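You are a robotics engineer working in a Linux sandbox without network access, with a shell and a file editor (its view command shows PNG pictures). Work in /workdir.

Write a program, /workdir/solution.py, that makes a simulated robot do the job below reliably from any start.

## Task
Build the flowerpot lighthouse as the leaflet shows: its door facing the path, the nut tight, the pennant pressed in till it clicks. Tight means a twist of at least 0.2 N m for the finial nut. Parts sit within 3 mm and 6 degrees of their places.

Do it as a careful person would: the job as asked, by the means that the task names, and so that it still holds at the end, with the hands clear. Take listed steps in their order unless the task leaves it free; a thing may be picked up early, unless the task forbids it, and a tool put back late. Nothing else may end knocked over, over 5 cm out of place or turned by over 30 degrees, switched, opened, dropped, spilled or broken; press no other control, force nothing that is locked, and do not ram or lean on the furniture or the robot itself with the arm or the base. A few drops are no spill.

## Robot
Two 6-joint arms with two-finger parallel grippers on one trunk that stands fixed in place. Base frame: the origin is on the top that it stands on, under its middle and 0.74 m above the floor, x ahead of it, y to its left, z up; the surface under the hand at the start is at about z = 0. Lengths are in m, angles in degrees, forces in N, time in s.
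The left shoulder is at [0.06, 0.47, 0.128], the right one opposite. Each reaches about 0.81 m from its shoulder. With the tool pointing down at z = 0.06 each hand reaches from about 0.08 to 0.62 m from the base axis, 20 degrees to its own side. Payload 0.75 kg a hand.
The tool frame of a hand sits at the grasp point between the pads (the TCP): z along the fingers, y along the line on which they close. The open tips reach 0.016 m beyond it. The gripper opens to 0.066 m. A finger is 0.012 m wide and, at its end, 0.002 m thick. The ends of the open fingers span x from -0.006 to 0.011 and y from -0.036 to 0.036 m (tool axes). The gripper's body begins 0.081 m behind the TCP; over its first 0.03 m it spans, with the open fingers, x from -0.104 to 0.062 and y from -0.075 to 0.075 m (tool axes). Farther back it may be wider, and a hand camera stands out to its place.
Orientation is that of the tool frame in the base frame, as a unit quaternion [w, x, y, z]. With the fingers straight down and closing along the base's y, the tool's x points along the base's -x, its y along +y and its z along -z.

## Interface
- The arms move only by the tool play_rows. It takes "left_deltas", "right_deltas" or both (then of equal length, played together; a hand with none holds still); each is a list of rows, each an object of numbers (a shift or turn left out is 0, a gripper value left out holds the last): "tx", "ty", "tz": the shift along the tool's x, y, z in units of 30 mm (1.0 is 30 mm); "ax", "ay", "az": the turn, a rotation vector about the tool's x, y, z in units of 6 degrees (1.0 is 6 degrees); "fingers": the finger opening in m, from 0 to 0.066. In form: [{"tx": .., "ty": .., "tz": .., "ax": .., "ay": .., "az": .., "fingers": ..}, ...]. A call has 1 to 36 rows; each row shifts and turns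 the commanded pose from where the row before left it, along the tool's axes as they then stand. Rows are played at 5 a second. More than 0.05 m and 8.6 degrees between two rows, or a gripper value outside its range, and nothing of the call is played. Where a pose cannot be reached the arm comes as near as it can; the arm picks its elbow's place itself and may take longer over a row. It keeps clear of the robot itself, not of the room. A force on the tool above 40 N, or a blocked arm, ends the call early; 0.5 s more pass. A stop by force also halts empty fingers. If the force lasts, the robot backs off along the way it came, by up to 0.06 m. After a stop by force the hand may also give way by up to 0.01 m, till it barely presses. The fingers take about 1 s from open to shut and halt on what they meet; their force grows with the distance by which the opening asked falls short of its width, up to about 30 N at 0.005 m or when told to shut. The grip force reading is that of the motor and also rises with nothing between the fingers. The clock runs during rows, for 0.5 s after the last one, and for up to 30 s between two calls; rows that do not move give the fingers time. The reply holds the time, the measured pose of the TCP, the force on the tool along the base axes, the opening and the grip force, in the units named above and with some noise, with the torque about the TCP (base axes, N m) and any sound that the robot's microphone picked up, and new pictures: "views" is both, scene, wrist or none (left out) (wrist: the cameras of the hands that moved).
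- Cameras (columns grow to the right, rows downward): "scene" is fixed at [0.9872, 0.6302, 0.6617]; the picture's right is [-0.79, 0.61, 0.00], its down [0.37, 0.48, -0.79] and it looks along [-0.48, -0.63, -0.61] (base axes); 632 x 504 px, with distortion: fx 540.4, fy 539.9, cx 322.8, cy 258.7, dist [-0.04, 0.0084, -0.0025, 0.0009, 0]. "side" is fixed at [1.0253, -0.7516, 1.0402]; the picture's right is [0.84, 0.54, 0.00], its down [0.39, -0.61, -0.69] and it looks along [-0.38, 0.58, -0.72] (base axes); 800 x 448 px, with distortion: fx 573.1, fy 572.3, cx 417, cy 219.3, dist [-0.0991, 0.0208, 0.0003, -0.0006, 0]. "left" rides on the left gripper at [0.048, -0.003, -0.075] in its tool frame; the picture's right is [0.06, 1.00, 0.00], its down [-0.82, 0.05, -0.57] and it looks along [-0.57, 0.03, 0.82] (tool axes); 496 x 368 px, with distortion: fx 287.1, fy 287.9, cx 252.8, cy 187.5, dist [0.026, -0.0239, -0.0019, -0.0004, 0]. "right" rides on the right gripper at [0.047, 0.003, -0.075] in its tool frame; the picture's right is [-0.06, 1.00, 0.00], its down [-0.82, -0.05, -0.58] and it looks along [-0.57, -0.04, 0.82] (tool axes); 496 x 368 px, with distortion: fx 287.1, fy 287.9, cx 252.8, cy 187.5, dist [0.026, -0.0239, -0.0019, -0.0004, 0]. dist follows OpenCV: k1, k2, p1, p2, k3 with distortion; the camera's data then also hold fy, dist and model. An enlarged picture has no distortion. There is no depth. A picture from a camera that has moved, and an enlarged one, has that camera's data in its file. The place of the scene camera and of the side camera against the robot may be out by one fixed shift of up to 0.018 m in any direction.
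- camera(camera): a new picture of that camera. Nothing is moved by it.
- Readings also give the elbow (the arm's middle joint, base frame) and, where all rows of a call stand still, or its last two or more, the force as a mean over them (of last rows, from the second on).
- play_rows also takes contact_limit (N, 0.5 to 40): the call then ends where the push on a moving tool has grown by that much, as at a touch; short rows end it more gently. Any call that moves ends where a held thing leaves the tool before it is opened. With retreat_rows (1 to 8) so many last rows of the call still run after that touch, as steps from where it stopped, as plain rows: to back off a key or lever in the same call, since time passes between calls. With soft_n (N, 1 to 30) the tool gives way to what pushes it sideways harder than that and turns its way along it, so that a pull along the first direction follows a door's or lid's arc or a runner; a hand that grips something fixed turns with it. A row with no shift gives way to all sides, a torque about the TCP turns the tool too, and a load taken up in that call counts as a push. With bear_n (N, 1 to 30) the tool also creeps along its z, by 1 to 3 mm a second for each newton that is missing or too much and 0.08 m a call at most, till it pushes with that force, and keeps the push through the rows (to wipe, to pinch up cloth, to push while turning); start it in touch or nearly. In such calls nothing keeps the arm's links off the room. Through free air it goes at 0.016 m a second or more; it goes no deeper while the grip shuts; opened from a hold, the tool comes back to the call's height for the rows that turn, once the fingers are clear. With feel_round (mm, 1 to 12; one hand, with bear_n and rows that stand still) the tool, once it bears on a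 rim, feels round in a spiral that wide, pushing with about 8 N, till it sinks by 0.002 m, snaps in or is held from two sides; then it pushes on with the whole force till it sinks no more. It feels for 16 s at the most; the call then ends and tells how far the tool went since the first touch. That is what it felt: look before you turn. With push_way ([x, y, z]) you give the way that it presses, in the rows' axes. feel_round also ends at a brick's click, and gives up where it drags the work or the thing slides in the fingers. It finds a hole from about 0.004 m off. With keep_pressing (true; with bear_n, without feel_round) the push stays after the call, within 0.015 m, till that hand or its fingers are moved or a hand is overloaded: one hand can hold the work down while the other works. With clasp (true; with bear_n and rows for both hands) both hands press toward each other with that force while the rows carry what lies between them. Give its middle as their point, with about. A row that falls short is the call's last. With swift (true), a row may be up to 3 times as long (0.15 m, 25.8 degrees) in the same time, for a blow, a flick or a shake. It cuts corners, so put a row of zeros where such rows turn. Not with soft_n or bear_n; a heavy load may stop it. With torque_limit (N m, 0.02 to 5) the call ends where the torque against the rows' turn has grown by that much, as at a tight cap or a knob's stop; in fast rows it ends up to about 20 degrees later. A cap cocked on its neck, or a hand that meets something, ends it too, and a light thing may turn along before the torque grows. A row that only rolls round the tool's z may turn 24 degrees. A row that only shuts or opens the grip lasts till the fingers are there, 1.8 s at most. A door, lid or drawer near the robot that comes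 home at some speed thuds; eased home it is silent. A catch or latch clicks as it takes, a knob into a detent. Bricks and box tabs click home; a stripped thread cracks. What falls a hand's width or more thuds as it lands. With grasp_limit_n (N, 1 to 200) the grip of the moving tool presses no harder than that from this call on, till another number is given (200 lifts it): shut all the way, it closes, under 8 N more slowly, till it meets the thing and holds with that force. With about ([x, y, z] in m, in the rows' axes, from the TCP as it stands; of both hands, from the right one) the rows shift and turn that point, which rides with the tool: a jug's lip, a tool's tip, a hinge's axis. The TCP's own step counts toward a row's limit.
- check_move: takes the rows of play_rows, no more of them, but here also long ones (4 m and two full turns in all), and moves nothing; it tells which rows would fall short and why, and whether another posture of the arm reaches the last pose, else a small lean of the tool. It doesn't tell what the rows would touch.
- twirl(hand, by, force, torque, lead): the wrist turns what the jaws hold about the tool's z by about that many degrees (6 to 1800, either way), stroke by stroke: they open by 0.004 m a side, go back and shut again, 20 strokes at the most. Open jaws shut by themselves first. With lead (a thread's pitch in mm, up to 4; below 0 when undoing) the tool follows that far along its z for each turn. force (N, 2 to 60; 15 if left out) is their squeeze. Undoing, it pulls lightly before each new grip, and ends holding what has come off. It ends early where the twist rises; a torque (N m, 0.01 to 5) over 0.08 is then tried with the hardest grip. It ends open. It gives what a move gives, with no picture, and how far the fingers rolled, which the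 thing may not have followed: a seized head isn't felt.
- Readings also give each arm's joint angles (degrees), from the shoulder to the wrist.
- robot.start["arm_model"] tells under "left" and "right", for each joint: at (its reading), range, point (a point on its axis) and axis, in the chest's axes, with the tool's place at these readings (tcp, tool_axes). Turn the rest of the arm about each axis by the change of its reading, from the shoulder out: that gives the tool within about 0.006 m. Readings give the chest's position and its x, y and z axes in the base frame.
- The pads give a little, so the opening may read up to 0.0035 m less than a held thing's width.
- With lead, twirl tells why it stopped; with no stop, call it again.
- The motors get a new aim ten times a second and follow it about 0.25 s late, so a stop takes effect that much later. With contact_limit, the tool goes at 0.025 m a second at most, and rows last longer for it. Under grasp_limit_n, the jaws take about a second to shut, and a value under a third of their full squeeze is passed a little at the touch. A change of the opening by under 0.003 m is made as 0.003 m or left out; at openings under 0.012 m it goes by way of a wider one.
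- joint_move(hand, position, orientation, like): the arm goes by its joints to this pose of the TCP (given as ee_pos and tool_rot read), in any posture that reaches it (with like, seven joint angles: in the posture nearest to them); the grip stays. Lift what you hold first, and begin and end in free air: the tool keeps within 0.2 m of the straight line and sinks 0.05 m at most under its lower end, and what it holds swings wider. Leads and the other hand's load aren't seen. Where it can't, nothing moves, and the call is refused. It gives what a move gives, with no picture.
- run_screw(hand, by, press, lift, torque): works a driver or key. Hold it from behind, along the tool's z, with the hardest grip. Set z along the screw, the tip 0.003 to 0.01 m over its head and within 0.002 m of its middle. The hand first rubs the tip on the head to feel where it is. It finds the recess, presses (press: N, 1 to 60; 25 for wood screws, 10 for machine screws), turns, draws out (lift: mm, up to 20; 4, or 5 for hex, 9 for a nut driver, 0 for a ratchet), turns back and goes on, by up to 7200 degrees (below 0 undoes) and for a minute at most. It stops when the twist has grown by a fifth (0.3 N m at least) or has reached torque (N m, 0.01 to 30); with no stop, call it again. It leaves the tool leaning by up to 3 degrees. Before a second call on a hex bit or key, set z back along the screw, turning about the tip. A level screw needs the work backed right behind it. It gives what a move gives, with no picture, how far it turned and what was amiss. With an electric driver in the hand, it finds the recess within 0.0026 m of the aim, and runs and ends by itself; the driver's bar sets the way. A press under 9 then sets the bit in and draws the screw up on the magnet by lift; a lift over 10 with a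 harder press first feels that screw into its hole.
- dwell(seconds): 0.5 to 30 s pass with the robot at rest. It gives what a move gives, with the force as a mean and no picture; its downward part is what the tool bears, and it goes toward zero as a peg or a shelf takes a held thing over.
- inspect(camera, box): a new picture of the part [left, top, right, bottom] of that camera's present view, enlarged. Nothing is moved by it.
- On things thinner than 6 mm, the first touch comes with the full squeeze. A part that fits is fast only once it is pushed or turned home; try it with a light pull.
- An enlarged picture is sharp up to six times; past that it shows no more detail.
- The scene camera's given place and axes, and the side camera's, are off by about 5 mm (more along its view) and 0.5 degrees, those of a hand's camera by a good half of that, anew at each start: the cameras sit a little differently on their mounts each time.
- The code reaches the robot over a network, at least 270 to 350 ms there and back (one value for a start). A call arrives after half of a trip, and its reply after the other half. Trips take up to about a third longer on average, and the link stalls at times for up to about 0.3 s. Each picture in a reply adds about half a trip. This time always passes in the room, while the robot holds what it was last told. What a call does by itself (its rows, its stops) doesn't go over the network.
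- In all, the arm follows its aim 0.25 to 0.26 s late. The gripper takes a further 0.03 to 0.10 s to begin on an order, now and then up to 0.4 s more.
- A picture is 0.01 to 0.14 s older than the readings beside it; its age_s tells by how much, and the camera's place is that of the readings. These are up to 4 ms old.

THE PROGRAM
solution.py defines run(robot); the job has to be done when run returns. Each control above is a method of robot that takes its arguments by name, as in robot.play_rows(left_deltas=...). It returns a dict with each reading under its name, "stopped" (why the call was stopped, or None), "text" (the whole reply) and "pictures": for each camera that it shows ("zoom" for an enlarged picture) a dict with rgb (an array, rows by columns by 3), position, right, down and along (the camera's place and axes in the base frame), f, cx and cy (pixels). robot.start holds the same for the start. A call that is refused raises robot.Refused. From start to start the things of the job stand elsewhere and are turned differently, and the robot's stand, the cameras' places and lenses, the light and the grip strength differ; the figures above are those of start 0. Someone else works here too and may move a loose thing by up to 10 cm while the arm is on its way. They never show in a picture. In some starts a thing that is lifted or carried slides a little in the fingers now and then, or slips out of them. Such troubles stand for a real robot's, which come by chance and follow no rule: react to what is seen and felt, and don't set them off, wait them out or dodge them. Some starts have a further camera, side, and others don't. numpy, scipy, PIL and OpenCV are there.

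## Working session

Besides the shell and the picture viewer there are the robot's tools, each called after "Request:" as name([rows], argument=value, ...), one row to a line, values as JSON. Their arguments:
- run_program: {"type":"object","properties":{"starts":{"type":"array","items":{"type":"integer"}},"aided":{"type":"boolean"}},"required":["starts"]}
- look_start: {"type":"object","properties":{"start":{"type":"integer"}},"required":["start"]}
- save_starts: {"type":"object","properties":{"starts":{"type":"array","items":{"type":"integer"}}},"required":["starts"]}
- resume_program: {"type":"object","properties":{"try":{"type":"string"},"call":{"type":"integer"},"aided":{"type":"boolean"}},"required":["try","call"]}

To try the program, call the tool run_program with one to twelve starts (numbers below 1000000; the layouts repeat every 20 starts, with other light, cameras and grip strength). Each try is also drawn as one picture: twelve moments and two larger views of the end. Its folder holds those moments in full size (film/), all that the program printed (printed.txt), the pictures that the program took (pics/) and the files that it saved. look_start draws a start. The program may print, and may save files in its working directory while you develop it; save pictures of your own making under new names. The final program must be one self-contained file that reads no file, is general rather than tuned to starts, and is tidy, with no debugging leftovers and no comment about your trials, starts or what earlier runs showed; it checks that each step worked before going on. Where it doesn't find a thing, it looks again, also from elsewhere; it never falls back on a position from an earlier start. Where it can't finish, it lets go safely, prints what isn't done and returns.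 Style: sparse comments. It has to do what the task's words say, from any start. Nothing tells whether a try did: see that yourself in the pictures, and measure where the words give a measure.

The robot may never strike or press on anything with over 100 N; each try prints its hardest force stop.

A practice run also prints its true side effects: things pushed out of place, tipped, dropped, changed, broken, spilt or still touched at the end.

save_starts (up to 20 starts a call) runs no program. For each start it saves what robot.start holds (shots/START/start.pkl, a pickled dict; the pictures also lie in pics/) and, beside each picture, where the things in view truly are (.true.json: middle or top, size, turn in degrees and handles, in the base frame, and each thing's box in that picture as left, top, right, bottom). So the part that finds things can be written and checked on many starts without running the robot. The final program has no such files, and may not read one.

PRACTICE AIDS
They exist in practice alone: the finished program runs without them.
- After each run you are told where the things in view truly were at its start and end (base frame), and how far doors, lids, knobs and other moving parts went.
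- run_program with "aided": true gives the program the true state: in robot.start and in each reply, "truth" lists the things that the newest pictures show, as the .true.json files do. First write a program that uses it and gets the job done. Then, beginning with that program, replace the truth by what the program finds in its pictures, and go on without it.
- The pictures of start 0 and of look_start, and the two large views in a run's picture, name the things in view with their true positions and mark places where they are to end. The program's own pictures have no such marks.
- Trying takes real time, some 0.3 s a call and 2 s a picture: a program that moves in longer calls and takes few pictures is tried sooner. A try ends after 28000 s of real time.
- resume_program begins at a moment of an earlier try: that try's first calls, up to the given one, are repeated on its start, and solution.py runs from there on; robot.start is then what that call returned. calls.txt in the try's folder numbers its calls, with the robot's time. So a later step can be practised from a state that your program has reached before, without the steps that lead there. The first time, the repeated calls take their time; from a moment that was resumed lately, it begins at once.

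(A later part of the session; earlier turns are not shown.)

View /tmp/m.png

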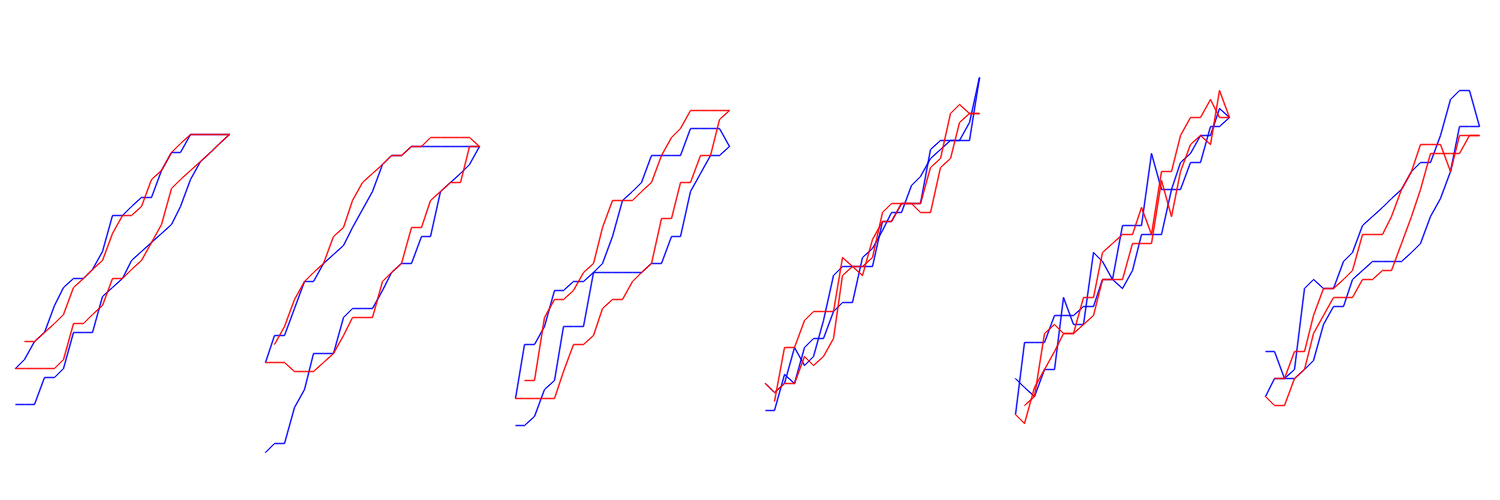

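```bash
cd /workdir; ls; wc -l src/* dev/*; ls runs
```

```text
dev
mont.py
pics
runs
shots
solution.py
src
start0
   269 src/a_geom.py
    64 src/b_shapes.py
   219 src/c_vision.py
    77 src/d_arm.py
     0 dev/dims.json
    29 dev/dims0.py
    29 dev/errfit.py
    71 dev/fitdims.py
    44 dev/kin0.py
     3 dev/load.py
    16 dev/tools.py
   588 dev/wrist.pkl
    18 dev/wristcal.py
  1427 total
002_start12
003_start12
004_start12
005_start10
005_start8
006_start1
006_start12
007_start1
```

```bash
cd /workdir; cat src/a_geom.py src/b_shapes.py
```

```text
"""Builds the flowerpot lighthouse with two leaning hands, guided by shape models fitted to the pictures."""
import itertools

import cv2
import numpy as np
from scipy.spatial import ConvexHull
from scipy.spatial.transform import Rotation

cv2.setNumThreads(1)
MM, DEG = 1e-3, np.pi / 180
UP = np.array([0.0, 0.0, 1.0])
RNG = np.random.default_rng(0)
norm, inv = np.linalg.norm, np.linalg.inv


class Trouble(Exception):
    """A step did not work out."""


# ---------------------------------------------------------------- poses

def rx(a):
    c, s = np.cos(a), np.sin(a)
    return np.array([[1, 0, 0], [0, c, -s], [0, s, c]])


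def ry(a):
    c, s = np.cos(a), np.sin(a)
    return np.array([[c, 0, s], [0, 1, 0], [-s, 0, c]])


def rz(a):
    c, s = np.cos(a), np.sin(a)
    return np.array([[c, -s, 0], [s, c, 0], [0, 0, 1]])


def pose(R=None, p=(0, 0, 0)):
    M = np.eye(4)
    if R is not None:
        M[:3, :3] = R
    M[:3, 3] = p
    return M


def rot(v):
    return cv2.Rodrigues(np.asarray(v, float))[0]


def rotvec(R):
    return Rotation.from_matrix(R).as_rotvec()


def unit(v):
    return v / (norm(v, axis=-1, keepdims=True) + 1e-12)


def wrap(a):
    return (a + np.pi) % (2 * np.pi) - np.pi


def carry(M, points):
    return points @ M[:3, :3].T + M[:3, 3]


def shifted(M, d):
    return pose(M[:3, :3], M[:3, 3] + d)


def nudged(M, d):
    """M shifted by d[:3] and turned about its own origin by d[3:], both in base axes."""
    return pose(rot(d[3:]) @ M[:3, :3], M[:3, 3] + d[:3])


def gap(A, B):
    """The nudge that takes A to B."""
    return np.r_[B[:3, 3] - A[:3, 3], rotvec(B[:3, :3] @ A[:3, :3].T)]


def turned_about(M, R, point):
    return pose(R @ M[:3, :3], point + R @ (M[:3, 3] - point))


def swing(a, b):
    """The shortest rotation that takes direction a to direction b."""
    axis = np.cross(a, b)
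    if norm(axis) < 1e-9 and a @ b < 0:
        axis = np.cross(a, [0.6, 0.8, 0.01]) * 1e-6
    return rot(unit(axis) * np.arctan2(norm(axis), a @ b))


def tilt_of(M):
    return np.arccos(np.clip(M[2, 2], -1, 1))


def yaw_of(M):
    R = swing(M[:3, 2], UP) @ M[:3, :3]
    return np.arctan2(R[1, 0], R[0, 0])


def spread(shift, turn):
    """Standard deviations of a nudge, from mm and degrees."""
    return np.r_[np.ones(3) * shift * MM, np.ones(3) * turn * DEG]


# ---------------------------------------------------------------- shapes

class Lathe:
    """A solid of revolution; rows of (radius, height, paint up to the next row) in mm run anticlockwise."""
    CELL, RIM = 0.25 * MM, 3 * MM

    def __init__(self, rows, at=(0, 0, 0)):
        self.rz = np.array([r[:2] for r in rows], float) * MM
        self.paint = [r[2] for r in rows]
        self.at = np.array(at, float) * MM
        self.step = np.roll(self.rz, -1, 0) - self.rz
        self.normal = unit(self.step[:, ::-1] * [1, -1])
        self.real = self.rz[:, 0] + np.roll(self.rz[:, 0], -1) > 0
        bend = np.sum(self.normal * np.roll(self.normal, 1, 0), 1)
        self.crease = (bend < np.cos(38 * DEG)) | (np.array(self.paint) != np.roll(self.paint, 1))
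        self.low = np.array([0, self.rz[:, 1].min() - self.RIM])
        self.field = None
        r = self.rz[:, 0].max()
        self.box = self.at + [[-r, -r, self.rz[:, 1].min()], [r, r, self.rz[:, 1].max()]]

    def distance(self, points):
        if self.field is None:
            size = np.ceil((self.rz.max(0) + self.RIM - self.low) / self.CELL).astype(int) + 1
            grid = self.low + np.stack(np.indices(size), -1) * self.CELL
            near, inside = np.full(size, 1.0), np.zeros(size, bool)
            for a, d in zip(self.rz[self.real], self.step[self.real]):
                t = np.clip((grid - a) @ d / (d @ d), 0, 1)
                near = np.minimum(near, norm(grid - a - t[..., None] * d, axis=-1))
                if d[1]:
                    t = (grid[..., 1] + 1e-7 - a[1]) / d[1]
                    inside ^= (t >= 0) & (t < 1) & (a[0] + t * d[0] > grid[..., 0])
            self.field = np.where(inside, -near, near).astype(np.float32)
        p = points - self.at
        i = np.hypot(p[..., 0], p[..., 1]) / self.CELL
        j = (p[..., 2] - self.low[1]) / self.CELL
        ic, jc = np.minimum(i, self.field.shape[0] - 1), np.clip(j, 0, self.field.shape[1] - 1)
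        return self.field[(ic + 0.5).astype(int), (jc + 0.5).astype(int)] + np.hypot(i - ic, j - jc) * self.CELL

    def outline(self, eye, pitch):
        eye = eye - self.at
        reach, side = np.hypot(eye[0], eye[1]) + 1e-9, np.arctan2(eye[1], eye[0])
        points, tangents = [], []
        for k, (r, z) in enumerate(self.rz):
            if r > 0:
                n = int(np.clip(2 * np.pi * r / pitch, 10, 120))
                a = (np.arange(n) + 0.37 * k) * 2 * np.pi / n
                f0, f1 = (m[0] * (reach * np.cos(a - side) - r) + m[1] * (eye[2] - z) > 0
                          for m in self.normal[[k - 1, k]])
                a = a[(f0 | f1) if self.crease[k] else (f0 != f1)]
                points.append(np.c_[r * np.cos(a), r * np.sin(a), 0 * a + z])
                tangents.append(np.c_[-np.sin(a), np.cos(a), 0 * a])
            (nr, nz), (dr, dz) = self.normal[k], self.step[k]
            if self.real[k] and nr > 0.05 and abs(c := (nr * r - nz * (eye[2] - z)) / (nr * reach)) < 1:
                n = int(np.hypot(dr, dz) / pitch + 0.6)
                t = (np.arange(n) + 0.5) / max(n, 1)
                for a in (side - np.arccos(c), side + np.arccos(c)):
                    points.append(np.c_[(r + t * dr) * np.cos(a), (r + t * dr) * np.sin(a), z + t * dz])
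                    tangents.append(np.tile(unit(np.array([dr * np.cos(a), dr * np.sin(a), dz])), (n, 1)))
        return np.vstack(points) + self.at, np.vstack(tangents)

    def skin(self, pitch):
        for k in np.flatnonzero(self.real):
            n = int(norm(self.step[k]) / pitch + 1)
            for r, z in self.rz[k] + np.outer((np.arange(n) + 0.5) / n, self.step[k]):
                m = int(2 * np.pi * r / pitch + 3)
                a = (np.arange(m) + z / pitch * 0.4) * 2 * np.pi / m
                out = np.c_[np.cos(a), np.sin(a), 0 * a]
                yield self.at + out * r + UP * z, out * self.normal[k, 0] + UP * self.normal[k, 1], self.paint[k]


class Block:
    """A convex solid, from its corners in mm."""

    def __init__(self, corners, paint):
        self.corners, self.paint = np.array(corners, float) * MM, paint
        hull = ConvexHull(self.corners)
        self.faces = [(self.corners[s], e[:3]) for s, e in zip(hull.simplices, hull.equations)]
        self.planes = np.unique(hull.equations.round(7), axis=0)
        edges = [(np.delete(s, k), hull.equations[[i, j], :3]) for i, s in enumerate(hull.simplices)
                 for k, j in enumerate(hull.neighbors[i]) if i < j]
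        self.edges = [(self.corners[ends], n) for ends, n in edges if n[0] @ n[1] < 0.999]
        self.box = np.array([self.corners.min(0), self.corners.max(0)])

    def distance(self, points):
        return (points @ self.planes[:, :3].T + self.planes[:, 3]).max(-1)

    def outline(self, eye, pitch):
        points, tangents = [np.zeros((0, 3))], [np.zeros((0, 3))]
        for (a, b), normals in self.edges:
            front = normals @ (eye - a) > 0
            if front.sum() == 1 or front.all() and normals[0] @ normals[1] < 0.85:
                n = int(norm(b - a) / pitch + 0.4)
                points.append(a + np.outer((np.arange(n) + 0.5) / max(n, 1), b - a))
                tangents.append(np.tile(unit(b - a), (n, 1)))
        return np.vstack(points), np.vstack(tangents)

    def skin(self, pitch):
        for (a, b, c), normal in self.faces:
            n = int(norm(np.cross(b - a, c - a)) / 2 / pitch ** 2 + 1)
            u = (0.5 + np.outer(np.arange(n) + 1, [0.7549, 0.5698])) % 1
            u[u.sum(1) > 1] = 1 - u[u.sum(1) > 1]
            yield a + u @ [b - a, c - a], np.tile(normal, (n, 1)), self.paint


class Mark:
    """A painted line on a surface, from its points in mm."""

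    def __init__(self, points, normal):
        self.points, self.normal = np.array(points, float) * MM, np.array(normal, float)

    def outline(self, eye, pitch):
        steps = np.diff(self.points, axis=0)
        run = np.r_[0, np.cumsum(norm(steps, axis=1))]
        at = np.arange(pitch / 2, run[-1], pitch)
        if unit(eye - self.points[0]) @ self.normal < 0.25:
            at = at[:0]
        k = np.searchsorted(run, at) - 1
        return self.points[k] + unit(steps[k]) * (at - run[k])[:, None], unit(steps[k])


class Shape:
    def __init__(self, *solids, marks=(), clear=False):
        self.solids, self.marks, self.clear = solids, tuple(marks), clear
        boxes = np.array([s.box for s in solids])
        self.box = np.array([boxes[:, 0].min(0), boxes[:, 1].max(0)])
        self.middle, self.size = self.box.mean(0), norm(self.box[1] - self.box[0]) / 2
        self.skins = {}

    def distance(self, points):
        return np.min([s.distance(points) for s in self.solids], 0)

    def outline(self, eye, pitch):
        return [np.vstack(x) for x in zip(*(s.outline(eye, pitch) for s in self.solids + self.marks))]

    def skin(self, pitch):
        """Points, normals and paints all over the surface."""
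        if pitch not in self.skins:
            rows = [row for s in self.solids for row in s.skin(pitch)]
            points, normals = np.vstack([r[0] for r in rows]), np.vstack([r[1] for r in rows])
            paints = np.concatenate([[r[2]] * len(r[0]) for r in rows])
            bare = self.distance(points + normals * 0.5 * MM) > 0
            self.skins[pitch] = points[bare], normals[bare], paints[bare]
        return self.skins[pitch]

    def hides(self, points, eye, depth=0.3 * MM):
        hidden = np.zeros(len(points), bool)
        ray = unit(eye - points) + 1e-12
        for solid in () if self.clear else self.solids:
            ends = (solid.box[:, None] + np.array([depth, -depth])[:, None, None] - points) / ray
            near = np.maximum(ends.min(0).max(1), 0.5 * MM if depth > 0 else 2.5 * MM)
            far = np.minimum(ends.max(0).min(1), norm(eye - points, axis=1))
            k = np.flatnonzero((far > near) & ~hidden)
            if len(k):
                t = near[k, None] + (far - near)[k, None] * np.linspace(0.02, 1, 40) ** 1.2
                hidden[k] = (solid.distance(points[k, None] + t[..., None] * ray[k, None]) < -depth).any(1)
        return hidden


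def brick(xs, ys, zs, paint="black"):
    return Block(list(itertools.product(xs, ys, zs)), paint)


def oval(x, y, z, a, b):
    t = np.linspace(0, 2 * np.pi, 25)
    return Mark(np.c_[x + a * np.cos(t), y + b * np.sin(t), z + 0 * t], UP)


def turned(paint, *rows, at=(0, 0, 0)):
    return Lathe([(*row, paint)[:3] for row in rows], at)


def pot(height, rim, top, paint, rim_paint, marks=()):
    band = top + 4 * (rim - 1.8 - top) / (height - 9.6)
    return Shape(turned("clay", (rim - 5, 0), (rim, 0, rim_paint), (rim, 9.6, rim_paint), (rim - 1.8, 9.6, paint),
                        (band, height - 4), (top, height), (4.6, height), (4.6, height - 4), (top - 3, height - 4)),
                 marks=marks)


def on_large_pot(x, z):
    return x, -np.sqrt((38.6 - (z - 9.6) * 0.227) ** 2 - x * x), z


def window(y):
    return Mark([(-6, y, 12), (6, y, 12), (6, y, 22), (-6, y, 22), (-6, y, 12)], (0, np.sign(y), 0))


DOOR = Mark([on_large_pot(x, z) for x, z in ((-9.4, 11), (-9.4, 35), (-8, 38.7), (-4.4, 40.2), (4.4, 40.2),
                                             (8, 38.7), (9.4, 35), (9.4, 11))], (0, -1, 0.2))
PLATE, ROD_TOP, BOARD = 22 * MM, 230 * MM, 8 * MM
TREE_HOLE, HUT_PLACE = np.array([-69.5, -18.5, 22]) * MM, np.array([71, -12, 22]) * MM
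SHAPES = {
    "base": Shape(brick((-100, 100), (-72, 72), (0, 22), "green"),
                  turned("steel", (0, 22), (3.9, 22), (3.9, 229.2), (3.1, 230), (0, 230)),
                  *[turned("cream", (0, 0), (3, 0), (3, 8.2), (2, 9.2), (0, 9.2), at=(71, y, 22)) for y in (1, -25)],
                  marks=[oval(-69.5, -18.5, 22, 5.4, 5.4), oval(-1, -46.4, 22, 10, 3.9),
                         oval(1.2, -55.7, 22, 10, 3.9), oval(-1, -65.1, 22, 10, 3.9)]),
    "large": pot(62, 40, 26.4, "white", "black", [DOOR]),
    "medium": pot(54, 35, 22.9, "red", "red"),
    "small": pot(46, 30, 19.3, "white", "white"),
    "spacer": Shape(turned("cream", (6.1, 0), (9.5, 0), (9.5, 38), (6.1, 38), (4.6, 36.5), (4.6, 1.5))),
    "saucer": Shape(turned("black", (4.6, 0), (29, 0), (29, 13.5), (25.1, 13.5), (25.1, 4.5), (4.6, 4.5))),
    "bead": Shape(turned("yellow", (6.1, 0), (9, 0), (11.4, 5), (11.4, 17), (9, 22), (6.1, 22), (4.6, 20.5),
                         (4.6, 1.5))),
    "tube": Shape(turned("brass", (16, 0), (19.2, 0), (19.2, 3, "glass"), (19.2, 29), (19.2, 32), (16, 32, "glass")),
                  clear=True),
    "roof": Shape(turned("red", (4.6, 0), (15, 0), (15, 3), (25, 3), (25, 11), (4.6, 17.2))),
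    "tree": Shape(turned("pine", (0, 0, "cream"), (3.9, 0, "cream"), (3.9, 10, "brown"), (4.8, 10, "brown"),
                         (4.8, 17), (9.7, 17), (13, 20), (13, 30), (9.1, 38.7), (10.5, 39), (1, 62), (0, 62))),
    "nut": Shape(turned("brass", (4.5, 0), (12.9, 0), (12.9, 11), (8, 11), (8, 26), (5.4, 26), (4.2, 24.8),
                        (4.2, 1))),
    "pennant": Shape(turned("brass", (0, 0), (2.9, 0), (3.9, 1), (3.9, 11), (6.5, 11), (6.5, 22), (2.7, 25),
                            (2.7, 48), (0, 48)),
                     Block([(x, y, z) for x, z in ((2.7, 31), (2.7, 47), (29, 39)) for y in (-0.6, 0.6)], "blue")),
    "hut": Shape(brick((-16, 16), (-24.5, 24.5), (0, 26), "wood"),
                 Block([(x, y, z) for x, z in ((-16, 26), (16, 26), (0, 39)) for y in (-24.7, 24.7)], "blue")),
    "board": Shape(brick((-120, 120), (-140, 140), (0, 8), "wood")),
    "rack": Shape(brick((-65, 65), (-14, 14), (0, 15), "brown")),
}


def finger(side):
    rows = ((-3, 9, 2, 16), (-17, 21, 26, -50), (-17, 21, 26, -58))
    return Shape(Block([(x, side * y, z) for x0, x1, thick, z in rows for x in (x0, x1) for y in (0, thick)], "black"))


FINGERS = {side: finger(side) for side in (-1, 1)}
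PALM = Shape(brick((-26, 26), (-75, 75), (-108, -72)), brick((-20, 22), (-62, 62), (-72, -58)),
             brick((-40, 30), (-26, 26), (-135, -80)), brick((-105, -40), (-22, 22), (-128, -83)),
             brick((30, 62), (-13, 13), (-98, -72)), brick((-24, 24), (-30, 30), (-225, -135)))
```

```bash
cd /workdir; cat src/c_vision.py src/d_arm.py
```

```text
# ---------------------------------------------------------------- fitting shapes to pictures

class Frame:
    """The pose of a camera or, with a shape, of a thing."""

    def __init__(self, at, shape=None, name=""):
        self.pose, self.shape, self.name = np.array(at), shape, name

    @property
    def middle(self):
        return carry(self.pose, self.shape.middle) if self.shape else self.pose[:3, 3]

    def distance(self, points):
        return self.shape.distance((points - self.pose[:3, 3]) @ self.pose[:3, :3])


def camera_pose(picture):
    axes = np.c_[picture["right"], picture["down"], picture["along"]]
    return pose(Rotation.from_matrix(axes).as_matrix(), picture["position"])


class View:
    """An undistorted picture, its camera's frame and the things that are known to stand in the way."""

    def __init__(self, picture, camera, screens=()):
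        self.camera, self.screens = camera, list(screens)
        self.f = np.array([picture["f"], picture.get("fy", picture["f"])])
        self.c = np.array([picture["cx"], picture["cy"]])
        self.rgb = np.ascontiguousarray(picture["rgb"])
        if picture.get("dist") is not None:
            K = np.array([[self.f[0], 0, self.c[0]], [0, self.f[1], self.c[1]], [0, 0, 1]])
            self.rgb = cv2.undistort(self.rgb, K, np.array(picture["dist"], float))
        self.size = np.array(self.rgb.shape[1::-1])
        self.cache = {}

    @property
    def eye(self):
        return self.camera.pose[:3, 3]

    def local(self, points):
        return (points - self.eye) @ self.camera.pose[:3, :3]

    def project(self, points):
        p = self.local(points)
        return p[..., :2] / np.maximum(p[..., 2:], 1e-3) * self.f + self.c

    def ray(self, pixel):
        return unit(self.camera.pose[:3, :3] @ np.r_[(pixel - self.c) / self.f, 1])

    def on_level(self, pixel, z):
        ray = self.ray(pixel)
        return self.eye + ray * (z - self.eye[2]) / ray[2]

    def shows(self, points, margin=3):
        u = self.project(points)
        return ((u > margin) & (u < self.size - 1 - margin)).all(-1) & (self.local(points)[..., 2] > 0.02)

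    def pixel(self, point):
        """The width of a pixel at that point."""
        return max(self.local(point)[2], 0.04) / self.f[0]

    def tone(self):
        """Log brightness and two colour differences, so that an edge counts alike in light and shade."""
        if "tone" not in self.cache:
            rgb = cv2.GaussianBlur(self.rgb.astype(np.float32), (0, 0), 0.8)
            mix = np.array([[0.3, 0.45, 0.25], [0.8, -0.8, 0], [0.35, 0.35, -0.7]], np.float32)
            self.cache["tone"] = cv2.transform(np.log(rgb + 0.25 * rgb.mean() + 5), mix)
        return self.cache["tone"]

    def edge_maps(self, level):
        """Edge strength in eight directions, widened and shrunk by 2 ** level."""
        if level not in self.cache:
            if level == 0:
                gx, gy = (cv2.Sobel(self.tone(), cv2.CV_32F, *d, scale=1 / 8) for d in ((1, 0), (0, 1)))
                xx, xy, yy = (cv2.transform(a * b, np.ones((1, 3))) for a, b in ((gx, gx), (gx, gy), (gy, gy)))
                power = xx + yy + 1e-9
                strength = power / (power + self.faint() ** 2)
                c2, s2 = (xx - yy) / power, 2 * xy / power
                maps = [strength * np.maximum(c2 * np.float32(np.cos(a)) + s2 * np.float32(np.sin(a)), 0)
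                        for a in np.arange(8) * np.pi / 4]
            else:
                maps = [cv2.pyrDown(cv2.dilate(m, np.ones((3, 3)))) for m in self.edge_maps(level - 1)]
            self.cache[level] = np.array(maps) if level else (np.array(maps) * 255).astype(np.uint8)
        return self.cache[level]

    def faint(self):
        """The step in tone per pixel that just stands out from the grain."""
        if "faint" not in self.cache:
            grain = np.median(norm(np.diff(self.tone()[::4], axis=1), axis=2))
            self.cache["faint"] = float(0.012 + 2.5 * grain)
        return self.cache["faint"]

    def unhidden(self, points, things, own=None):
        keep = self.shows(points)
        for thing in list(things) + self.screens:
            k = np.flatnonzero(keep)
            ray, to = unit(points[k] - self.eye), thing.middle - self.eye
            k = k[to @ to - (ray @ to) ** 2 < thing.shape.size ** 2]
            if len(k):
                back = inv(thing.pose)
                depth = 0.3 * MM if thing is own else -0.2 * MM
                keep[k] = ~thing.shape.hides(carry(back, points[k]), carry(back, self.eye), depth)
        return keep

    def outline(self, thing, others=(), count=260):
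        """Points on the visible edges of a thing, and the edges' normals in the picture."""
        pitch = max(3 * self.pixel(thing.middle), thing.shape.size * 16 / count)
        points, tangents = thing.shape.outline(carry(inv(thing.pose), self.eye), pitch)
        points, tangents = carry(thing.pose, points), tangents @ thing.pose[:3, :3].T
        keep = self.unhidden(points, [thing] + [o for o in others if o is not thing], thing)
        keep &= np.abs(np.sum(tangents * unit(points - self.eye), 1)) < 0.97
        points, tangents = points[keep], tangents[keep]
        along = unit(self.project(points + tangents * 1e-4) - self.project(points))
        return points, along[:, ::-1] * [1, -1]

    def find_edges(self, points, normals, reach):
        """For each point the offset in pixels of the likeliest edge along its normal, and how clear that is."""
        steps = np.arange(-np.ceil(reach) - 2, np.ceil(reach) + 3)
        line = self.project(points)[:, None] + normals[:, None] * steps[:, None]
        across = normals[:, None, ::-1] * [1.3, -1.3]
        tone = sum(cv2.remap(self.tone(), (line + k * across).astype(np.float32), None, cv2.INTER_LINEAR,
                             borderMode=cv2.BORDER_REPLICATE) for k in (-1, 0, 1)) / 3
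        slope = norm(tone[:, 2:] - tone[:, :-2], axis=2) / 2
        before, mid, after, steps = slope[:, :-2], slope[:, 1:-1], slope[:, 2:], steps[2:-2]
        clear = mid ** 2 / (mid ** 2 + self.faint() ** 2) * ((mid >= before) & (mid > after))
        best = np.arange(len(points)), np.argmax(clear * mid ** 0.25 * np.exp(-(steps / reach) ** 2), 1)
        fine = (after - before)[best] / (2 * (2 * mid - before - after)[best].clip(1e-6))
        return steps[best[1]] + fine.clip(-0.5, 0.5), clear[best]

    def pull(self, points, normals):
        """How fast each point moves along its normal in the picture as it moves in space."""
        p = self.local(points)
        n = normals * self.f / p[:, 2:]
        return np.c_[n, -np.sum(n * p[:, :2], 1) / p[:, 2]] @ self.camera.pose[:3, :3].T


def fit(things, views, free, others=(), reaches=(6, 4, 3, 2), means=None):
    """Moves the free frames (frame: spread of its prior) till the things' edges lie on those in the views."""
    slot = {frame: slice(6 * k, 6 * k + 6) for k, frame in enumerate(free)}
    means = {frame: frame.pose for frame in free} | (means or {})
    prior = np.concatenate([1 / np.square(s) for s in free.values()])
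    for reach in reaches:
        rows, offsets, weights = [np.zeros((0, len(prior)))], [[]], [[]]
        for view, thing in itertools.product(views, things):
            if thing not in slot and view.camera not in slot or not view.shows(
                    thing.middle, -thing.shape.size / view.pixel(thing.middle)):
                continue
            points, normals = view.outline(thing, [*things, *others])
            if len(points) < 6:
                continue
            offset, clear = view.find_edges(points, normals, reach)
            pull, row = view.pull(points, normals), np.zeros((len(points), len(prior)))
            for frame, sign in ((thing, 1), (view.camera, -1)):
                if frame in slot:
                    row[:, slot[frame]] = sign * np.c_[pull, np.cross(points - frame.pose[:3, 3], pull)]
            noise = 0.5 + (0.15 * MM / view.pixel(thing.middle)) ** 2
            rows.append(row)
            offsets.append(offset)
            weights.append(clear / noise / (1 + len(points) / 60))
        J, offset, weight = np.vstack(rows), np.concatenate(offsets), np.concatenate(weights)
        home = np.concatenate([gap(frame.pose, means[frame]) for frame in free])
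        step = np.zeros(len(prior))
        for scale in reach * np.array([1, 0.6, 0.4, 0.3]) + 0.3:
            w = weight / (1 + ((offset - J @ step) / scale) ** 2) ** 2
            H = J.T @ (J * w[:, None]) + np.diag(prior)
            step = np.linalg.solve(H, J.T @ (w * offset) + prior * home)
        for frame in free:
            frame.pose = nudged(frame.pose, step[slot[frame]])
    covariance = inv(H)
    return {frame: covariance[s, s] for frame, s in slot.items()}


def match(thing, views, others=()):
    """The share of a thing's visible edges that the views bear out, and how many points of them were in view."""
    hits = [np.zeros(0)]
    for view in views:
        points, normals = view.outline(thing, others)
        if len(points):
            offset, clear = view.find_edges(points, normals, 3)
            hits.append(clear * np.exp(-(offset / (1.2 + 0.25 * MM / view.pixel(thing.middle))) ** 2))
    hits = np.concatenate(hits)
    return hits.sum() / (len(hits) + 10), len(hits)


def hunt(frame, things, views, sigma, others=(), tries=600):
    """A coarse random search for the pose of one frame, a thing's or a camera's."""
    centre, sets = frame.middle, []
    for view in views:
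        found = [view.outline(t, [*things, *others], 120) for t in things]
        points, normals = (np.vstack(x) for x in zip(*found))
        if len(points) > 5:
            k = RNG.permutation(len(points))[:200]
            bins = np.round(np.arctan2(normals[k, 1], normals[k, 0]) * 8 / np.pi).astype(int) % 8
            pull = [view.pull(points[k], np.tile(axis, (len(k), 1))) for axis in np.eye(2)]
            J = np.array([np.c_[g, np.cross(points[k] - centre, g)] for g in pull]) * (1 if frame.shape else -1)
            sets.append((view, view.project(points[k]).T, (J * sigma).astype(np.float32), bins))
    if not sets:
        return
    cloud = RNG.normal(size=(3 * tries, 6)).astype(np.float32)
    cloud[0], width = 0, 0.4
    while True:
        score, blur = -0.004 * np.sum(cloud ** 2, 1), 0
        for view, u, J, bins in sets:
            jitter = width * np.sqrt(np.mean(J ** 2) * 6)
            level, blur = int(np.clip(np.log2(jitter / 1.2), 0, 3)), max(blur, jitter)
            maps = view.edge_maps(level)
            x, y = (((u[a] + cloud @ J[a].T) / 2 ** level + 0.5).astype(int).clip(0, maps.shape[2 - a] - 1)
                    for a in (0, 1))
            score += maps[bins, y, x].sum(1) / (255 * sum(len(s[3]) for s in sets))
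        best = cloud[np.argsort(-score)[:tries // 25]]
        if blur < 1.2:
            break
        width *= 0.6
        cloud = np.vstack([best, best[RNG.integers(len(best), size=tries)]
                           + (RNG.normal(size=(tries, 6)) * width).astype(np.float32)])
    step = best[0] * sigma
    frame.pose = shifted(turned_about(frame.pose, rot(step[3:]), centre), step[:3])


# ---------------------------------------------------------------- the arms

LIMITS = np.array([[-170, -100, 24, -168, -100, -168], [170, 67, 170, 168, 121, 168]]) * DEG
LINK_MASS = (0, 0.8, 0.79, 0.32, 0.41, 0.75)
LINK_MIDDLE = np.array([(0, 0, 0), (20, 0, 200), (0, 0, 105), (0, 0, 50), (0, 0, 47), (-20, 0, -90)]) * MM
UPPER_ARM, WIDE = np.array([0.05955, 0, 0.3]), 0.066


class Chain:
    """An arm's joints, with the small errors that calibration finds."""

    def __init__(self, sign, errors=np.zeros(12)):
        self.sign, self.offsets = sign, errors[:6]
        self.root = nudged(pose(p=(0.06, -sign * 0.47, 0.128)), errors[6:12])

    def links(self, q):
        q, s = q + self.offsets, self.sign
        steps = (pose(rz(s * q[0])), pose(ry(q[1])), pose(ry(q[2]), UPPER_ARM), pose(rz(s * q[3]), 0.2 * UP),
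                 pose(ry(q[4]), 0.1 * UP), pose(rz(s * q[5]), 0.2 * UP))
        return list(itertools.accumulate(steps, np.matmul, initial=self.root))[1:]

    def tool(self, q):
        return self.links(q)[-1]

    def jacobian(self, q):
        links = self.links(q)
        axes = np.array([M[:3, k] * (self.sign if k == 2 else 1) for M, k in zip(links, (2, 1, 1, 2, 1, 2))])
        return np.c_[np.cross(axes, links[-1][:3, 3] - np.array(links)[:, :3, 3]), axes].T

    def weight(self, q):
        """The torque of the arm's own weight on each joint."""
        links, axes = self.links(q), self.jacobian(q)[3:].T
        middles = np.array([carry(M, c) for M, c in zip(links, LINK_MIDDLE)])
        return np.array([np.cross(LINK_MASS[j:] @ (middles[j:] - links[j][:3, 3]), -9.81 * UP) @ axes[j]
                         for j in range(6)])

    def solve(self, M, near=np.zeros(6), slack=0.0):
        """The joint angles for a tool pose, nearest to the given ones; None where it is out of reach."""
        R = self.root[:3, :3].T @ M[:3, :3]
        x, y, z = (M[:3, 3] - 0.2 * M[:3, 2] - self.root[:3, 3]) @ self.root[:3, :3]
        upper, span, crook = 0.30585, np.sqrt(x * x + y * y + z * z), 0.19595
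        if not 0.15 < span < upper + 0.3:
            return None
        waist = np.arctan2(y, x)
        elbow = np.arccos((span ** 2 - upper ** 2 - 0.09) / (0.6 * upper)) + crook
        shoulder = (np.arctan2(np.hypot(x, y), z) - crook
                    - np.arccos(min((span ** 2 + upper ** 2 - 0.09) / (2 * span * upper), 1)))
        W = ry(-shoulder - elbow) @ rz(-waist) @ R
        a, b, c = np.arctan2(W[1, 2], W[0, 2]), np.arccos(min(W[2, 2], 1)), np.arctan2(W[2, 1], -W[2, 0])
        s, best = self.sign, None
        for roll, bend, twist in ((a, b, c), (a + np.pi, -b, c + np.pi)):
            q = wrap(np.array([s * waist, shoulder, elbow, s * roll, bend, s * twist]) - self.offsets)
            if (q > LIMITS[0] - slack).all() and (q < LIMITS[1] + slack).all():
                if best is None or norm(q - near) < norm(best - near):
                    best = q
        return best

    def refine(self, M, q, rounds=3):
        """Joint angles near q for a tool pose; at a straight wrist the place is kept rather than the turn."""
        w = 1 / spread(1, 1)
        for _ in range(rounds):
            J = self.jacobian(q) * w[:, None]
            q = q + np.linalg.solve(J.T @ J + 20 * np.eye(6), J.T @ (gap(self.tool(q), M) * w))
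        return q


def leaning(point, heading, lean):
    """A tool pose with the fingers closing level, leaning from straight down toward a heading."""
    return pose(rz(heading) @ ry(np.pi - lean), point)


def between(A, B, shift=0.01, turn=4 * DEG):
    d = gap(A, B)
    n = int(max(norm(d[:3]) / shift, norm(d[3:]) / turn)) + 1
    return [nudged(A, d * k / n) for k in range(1, n + 1)]
```

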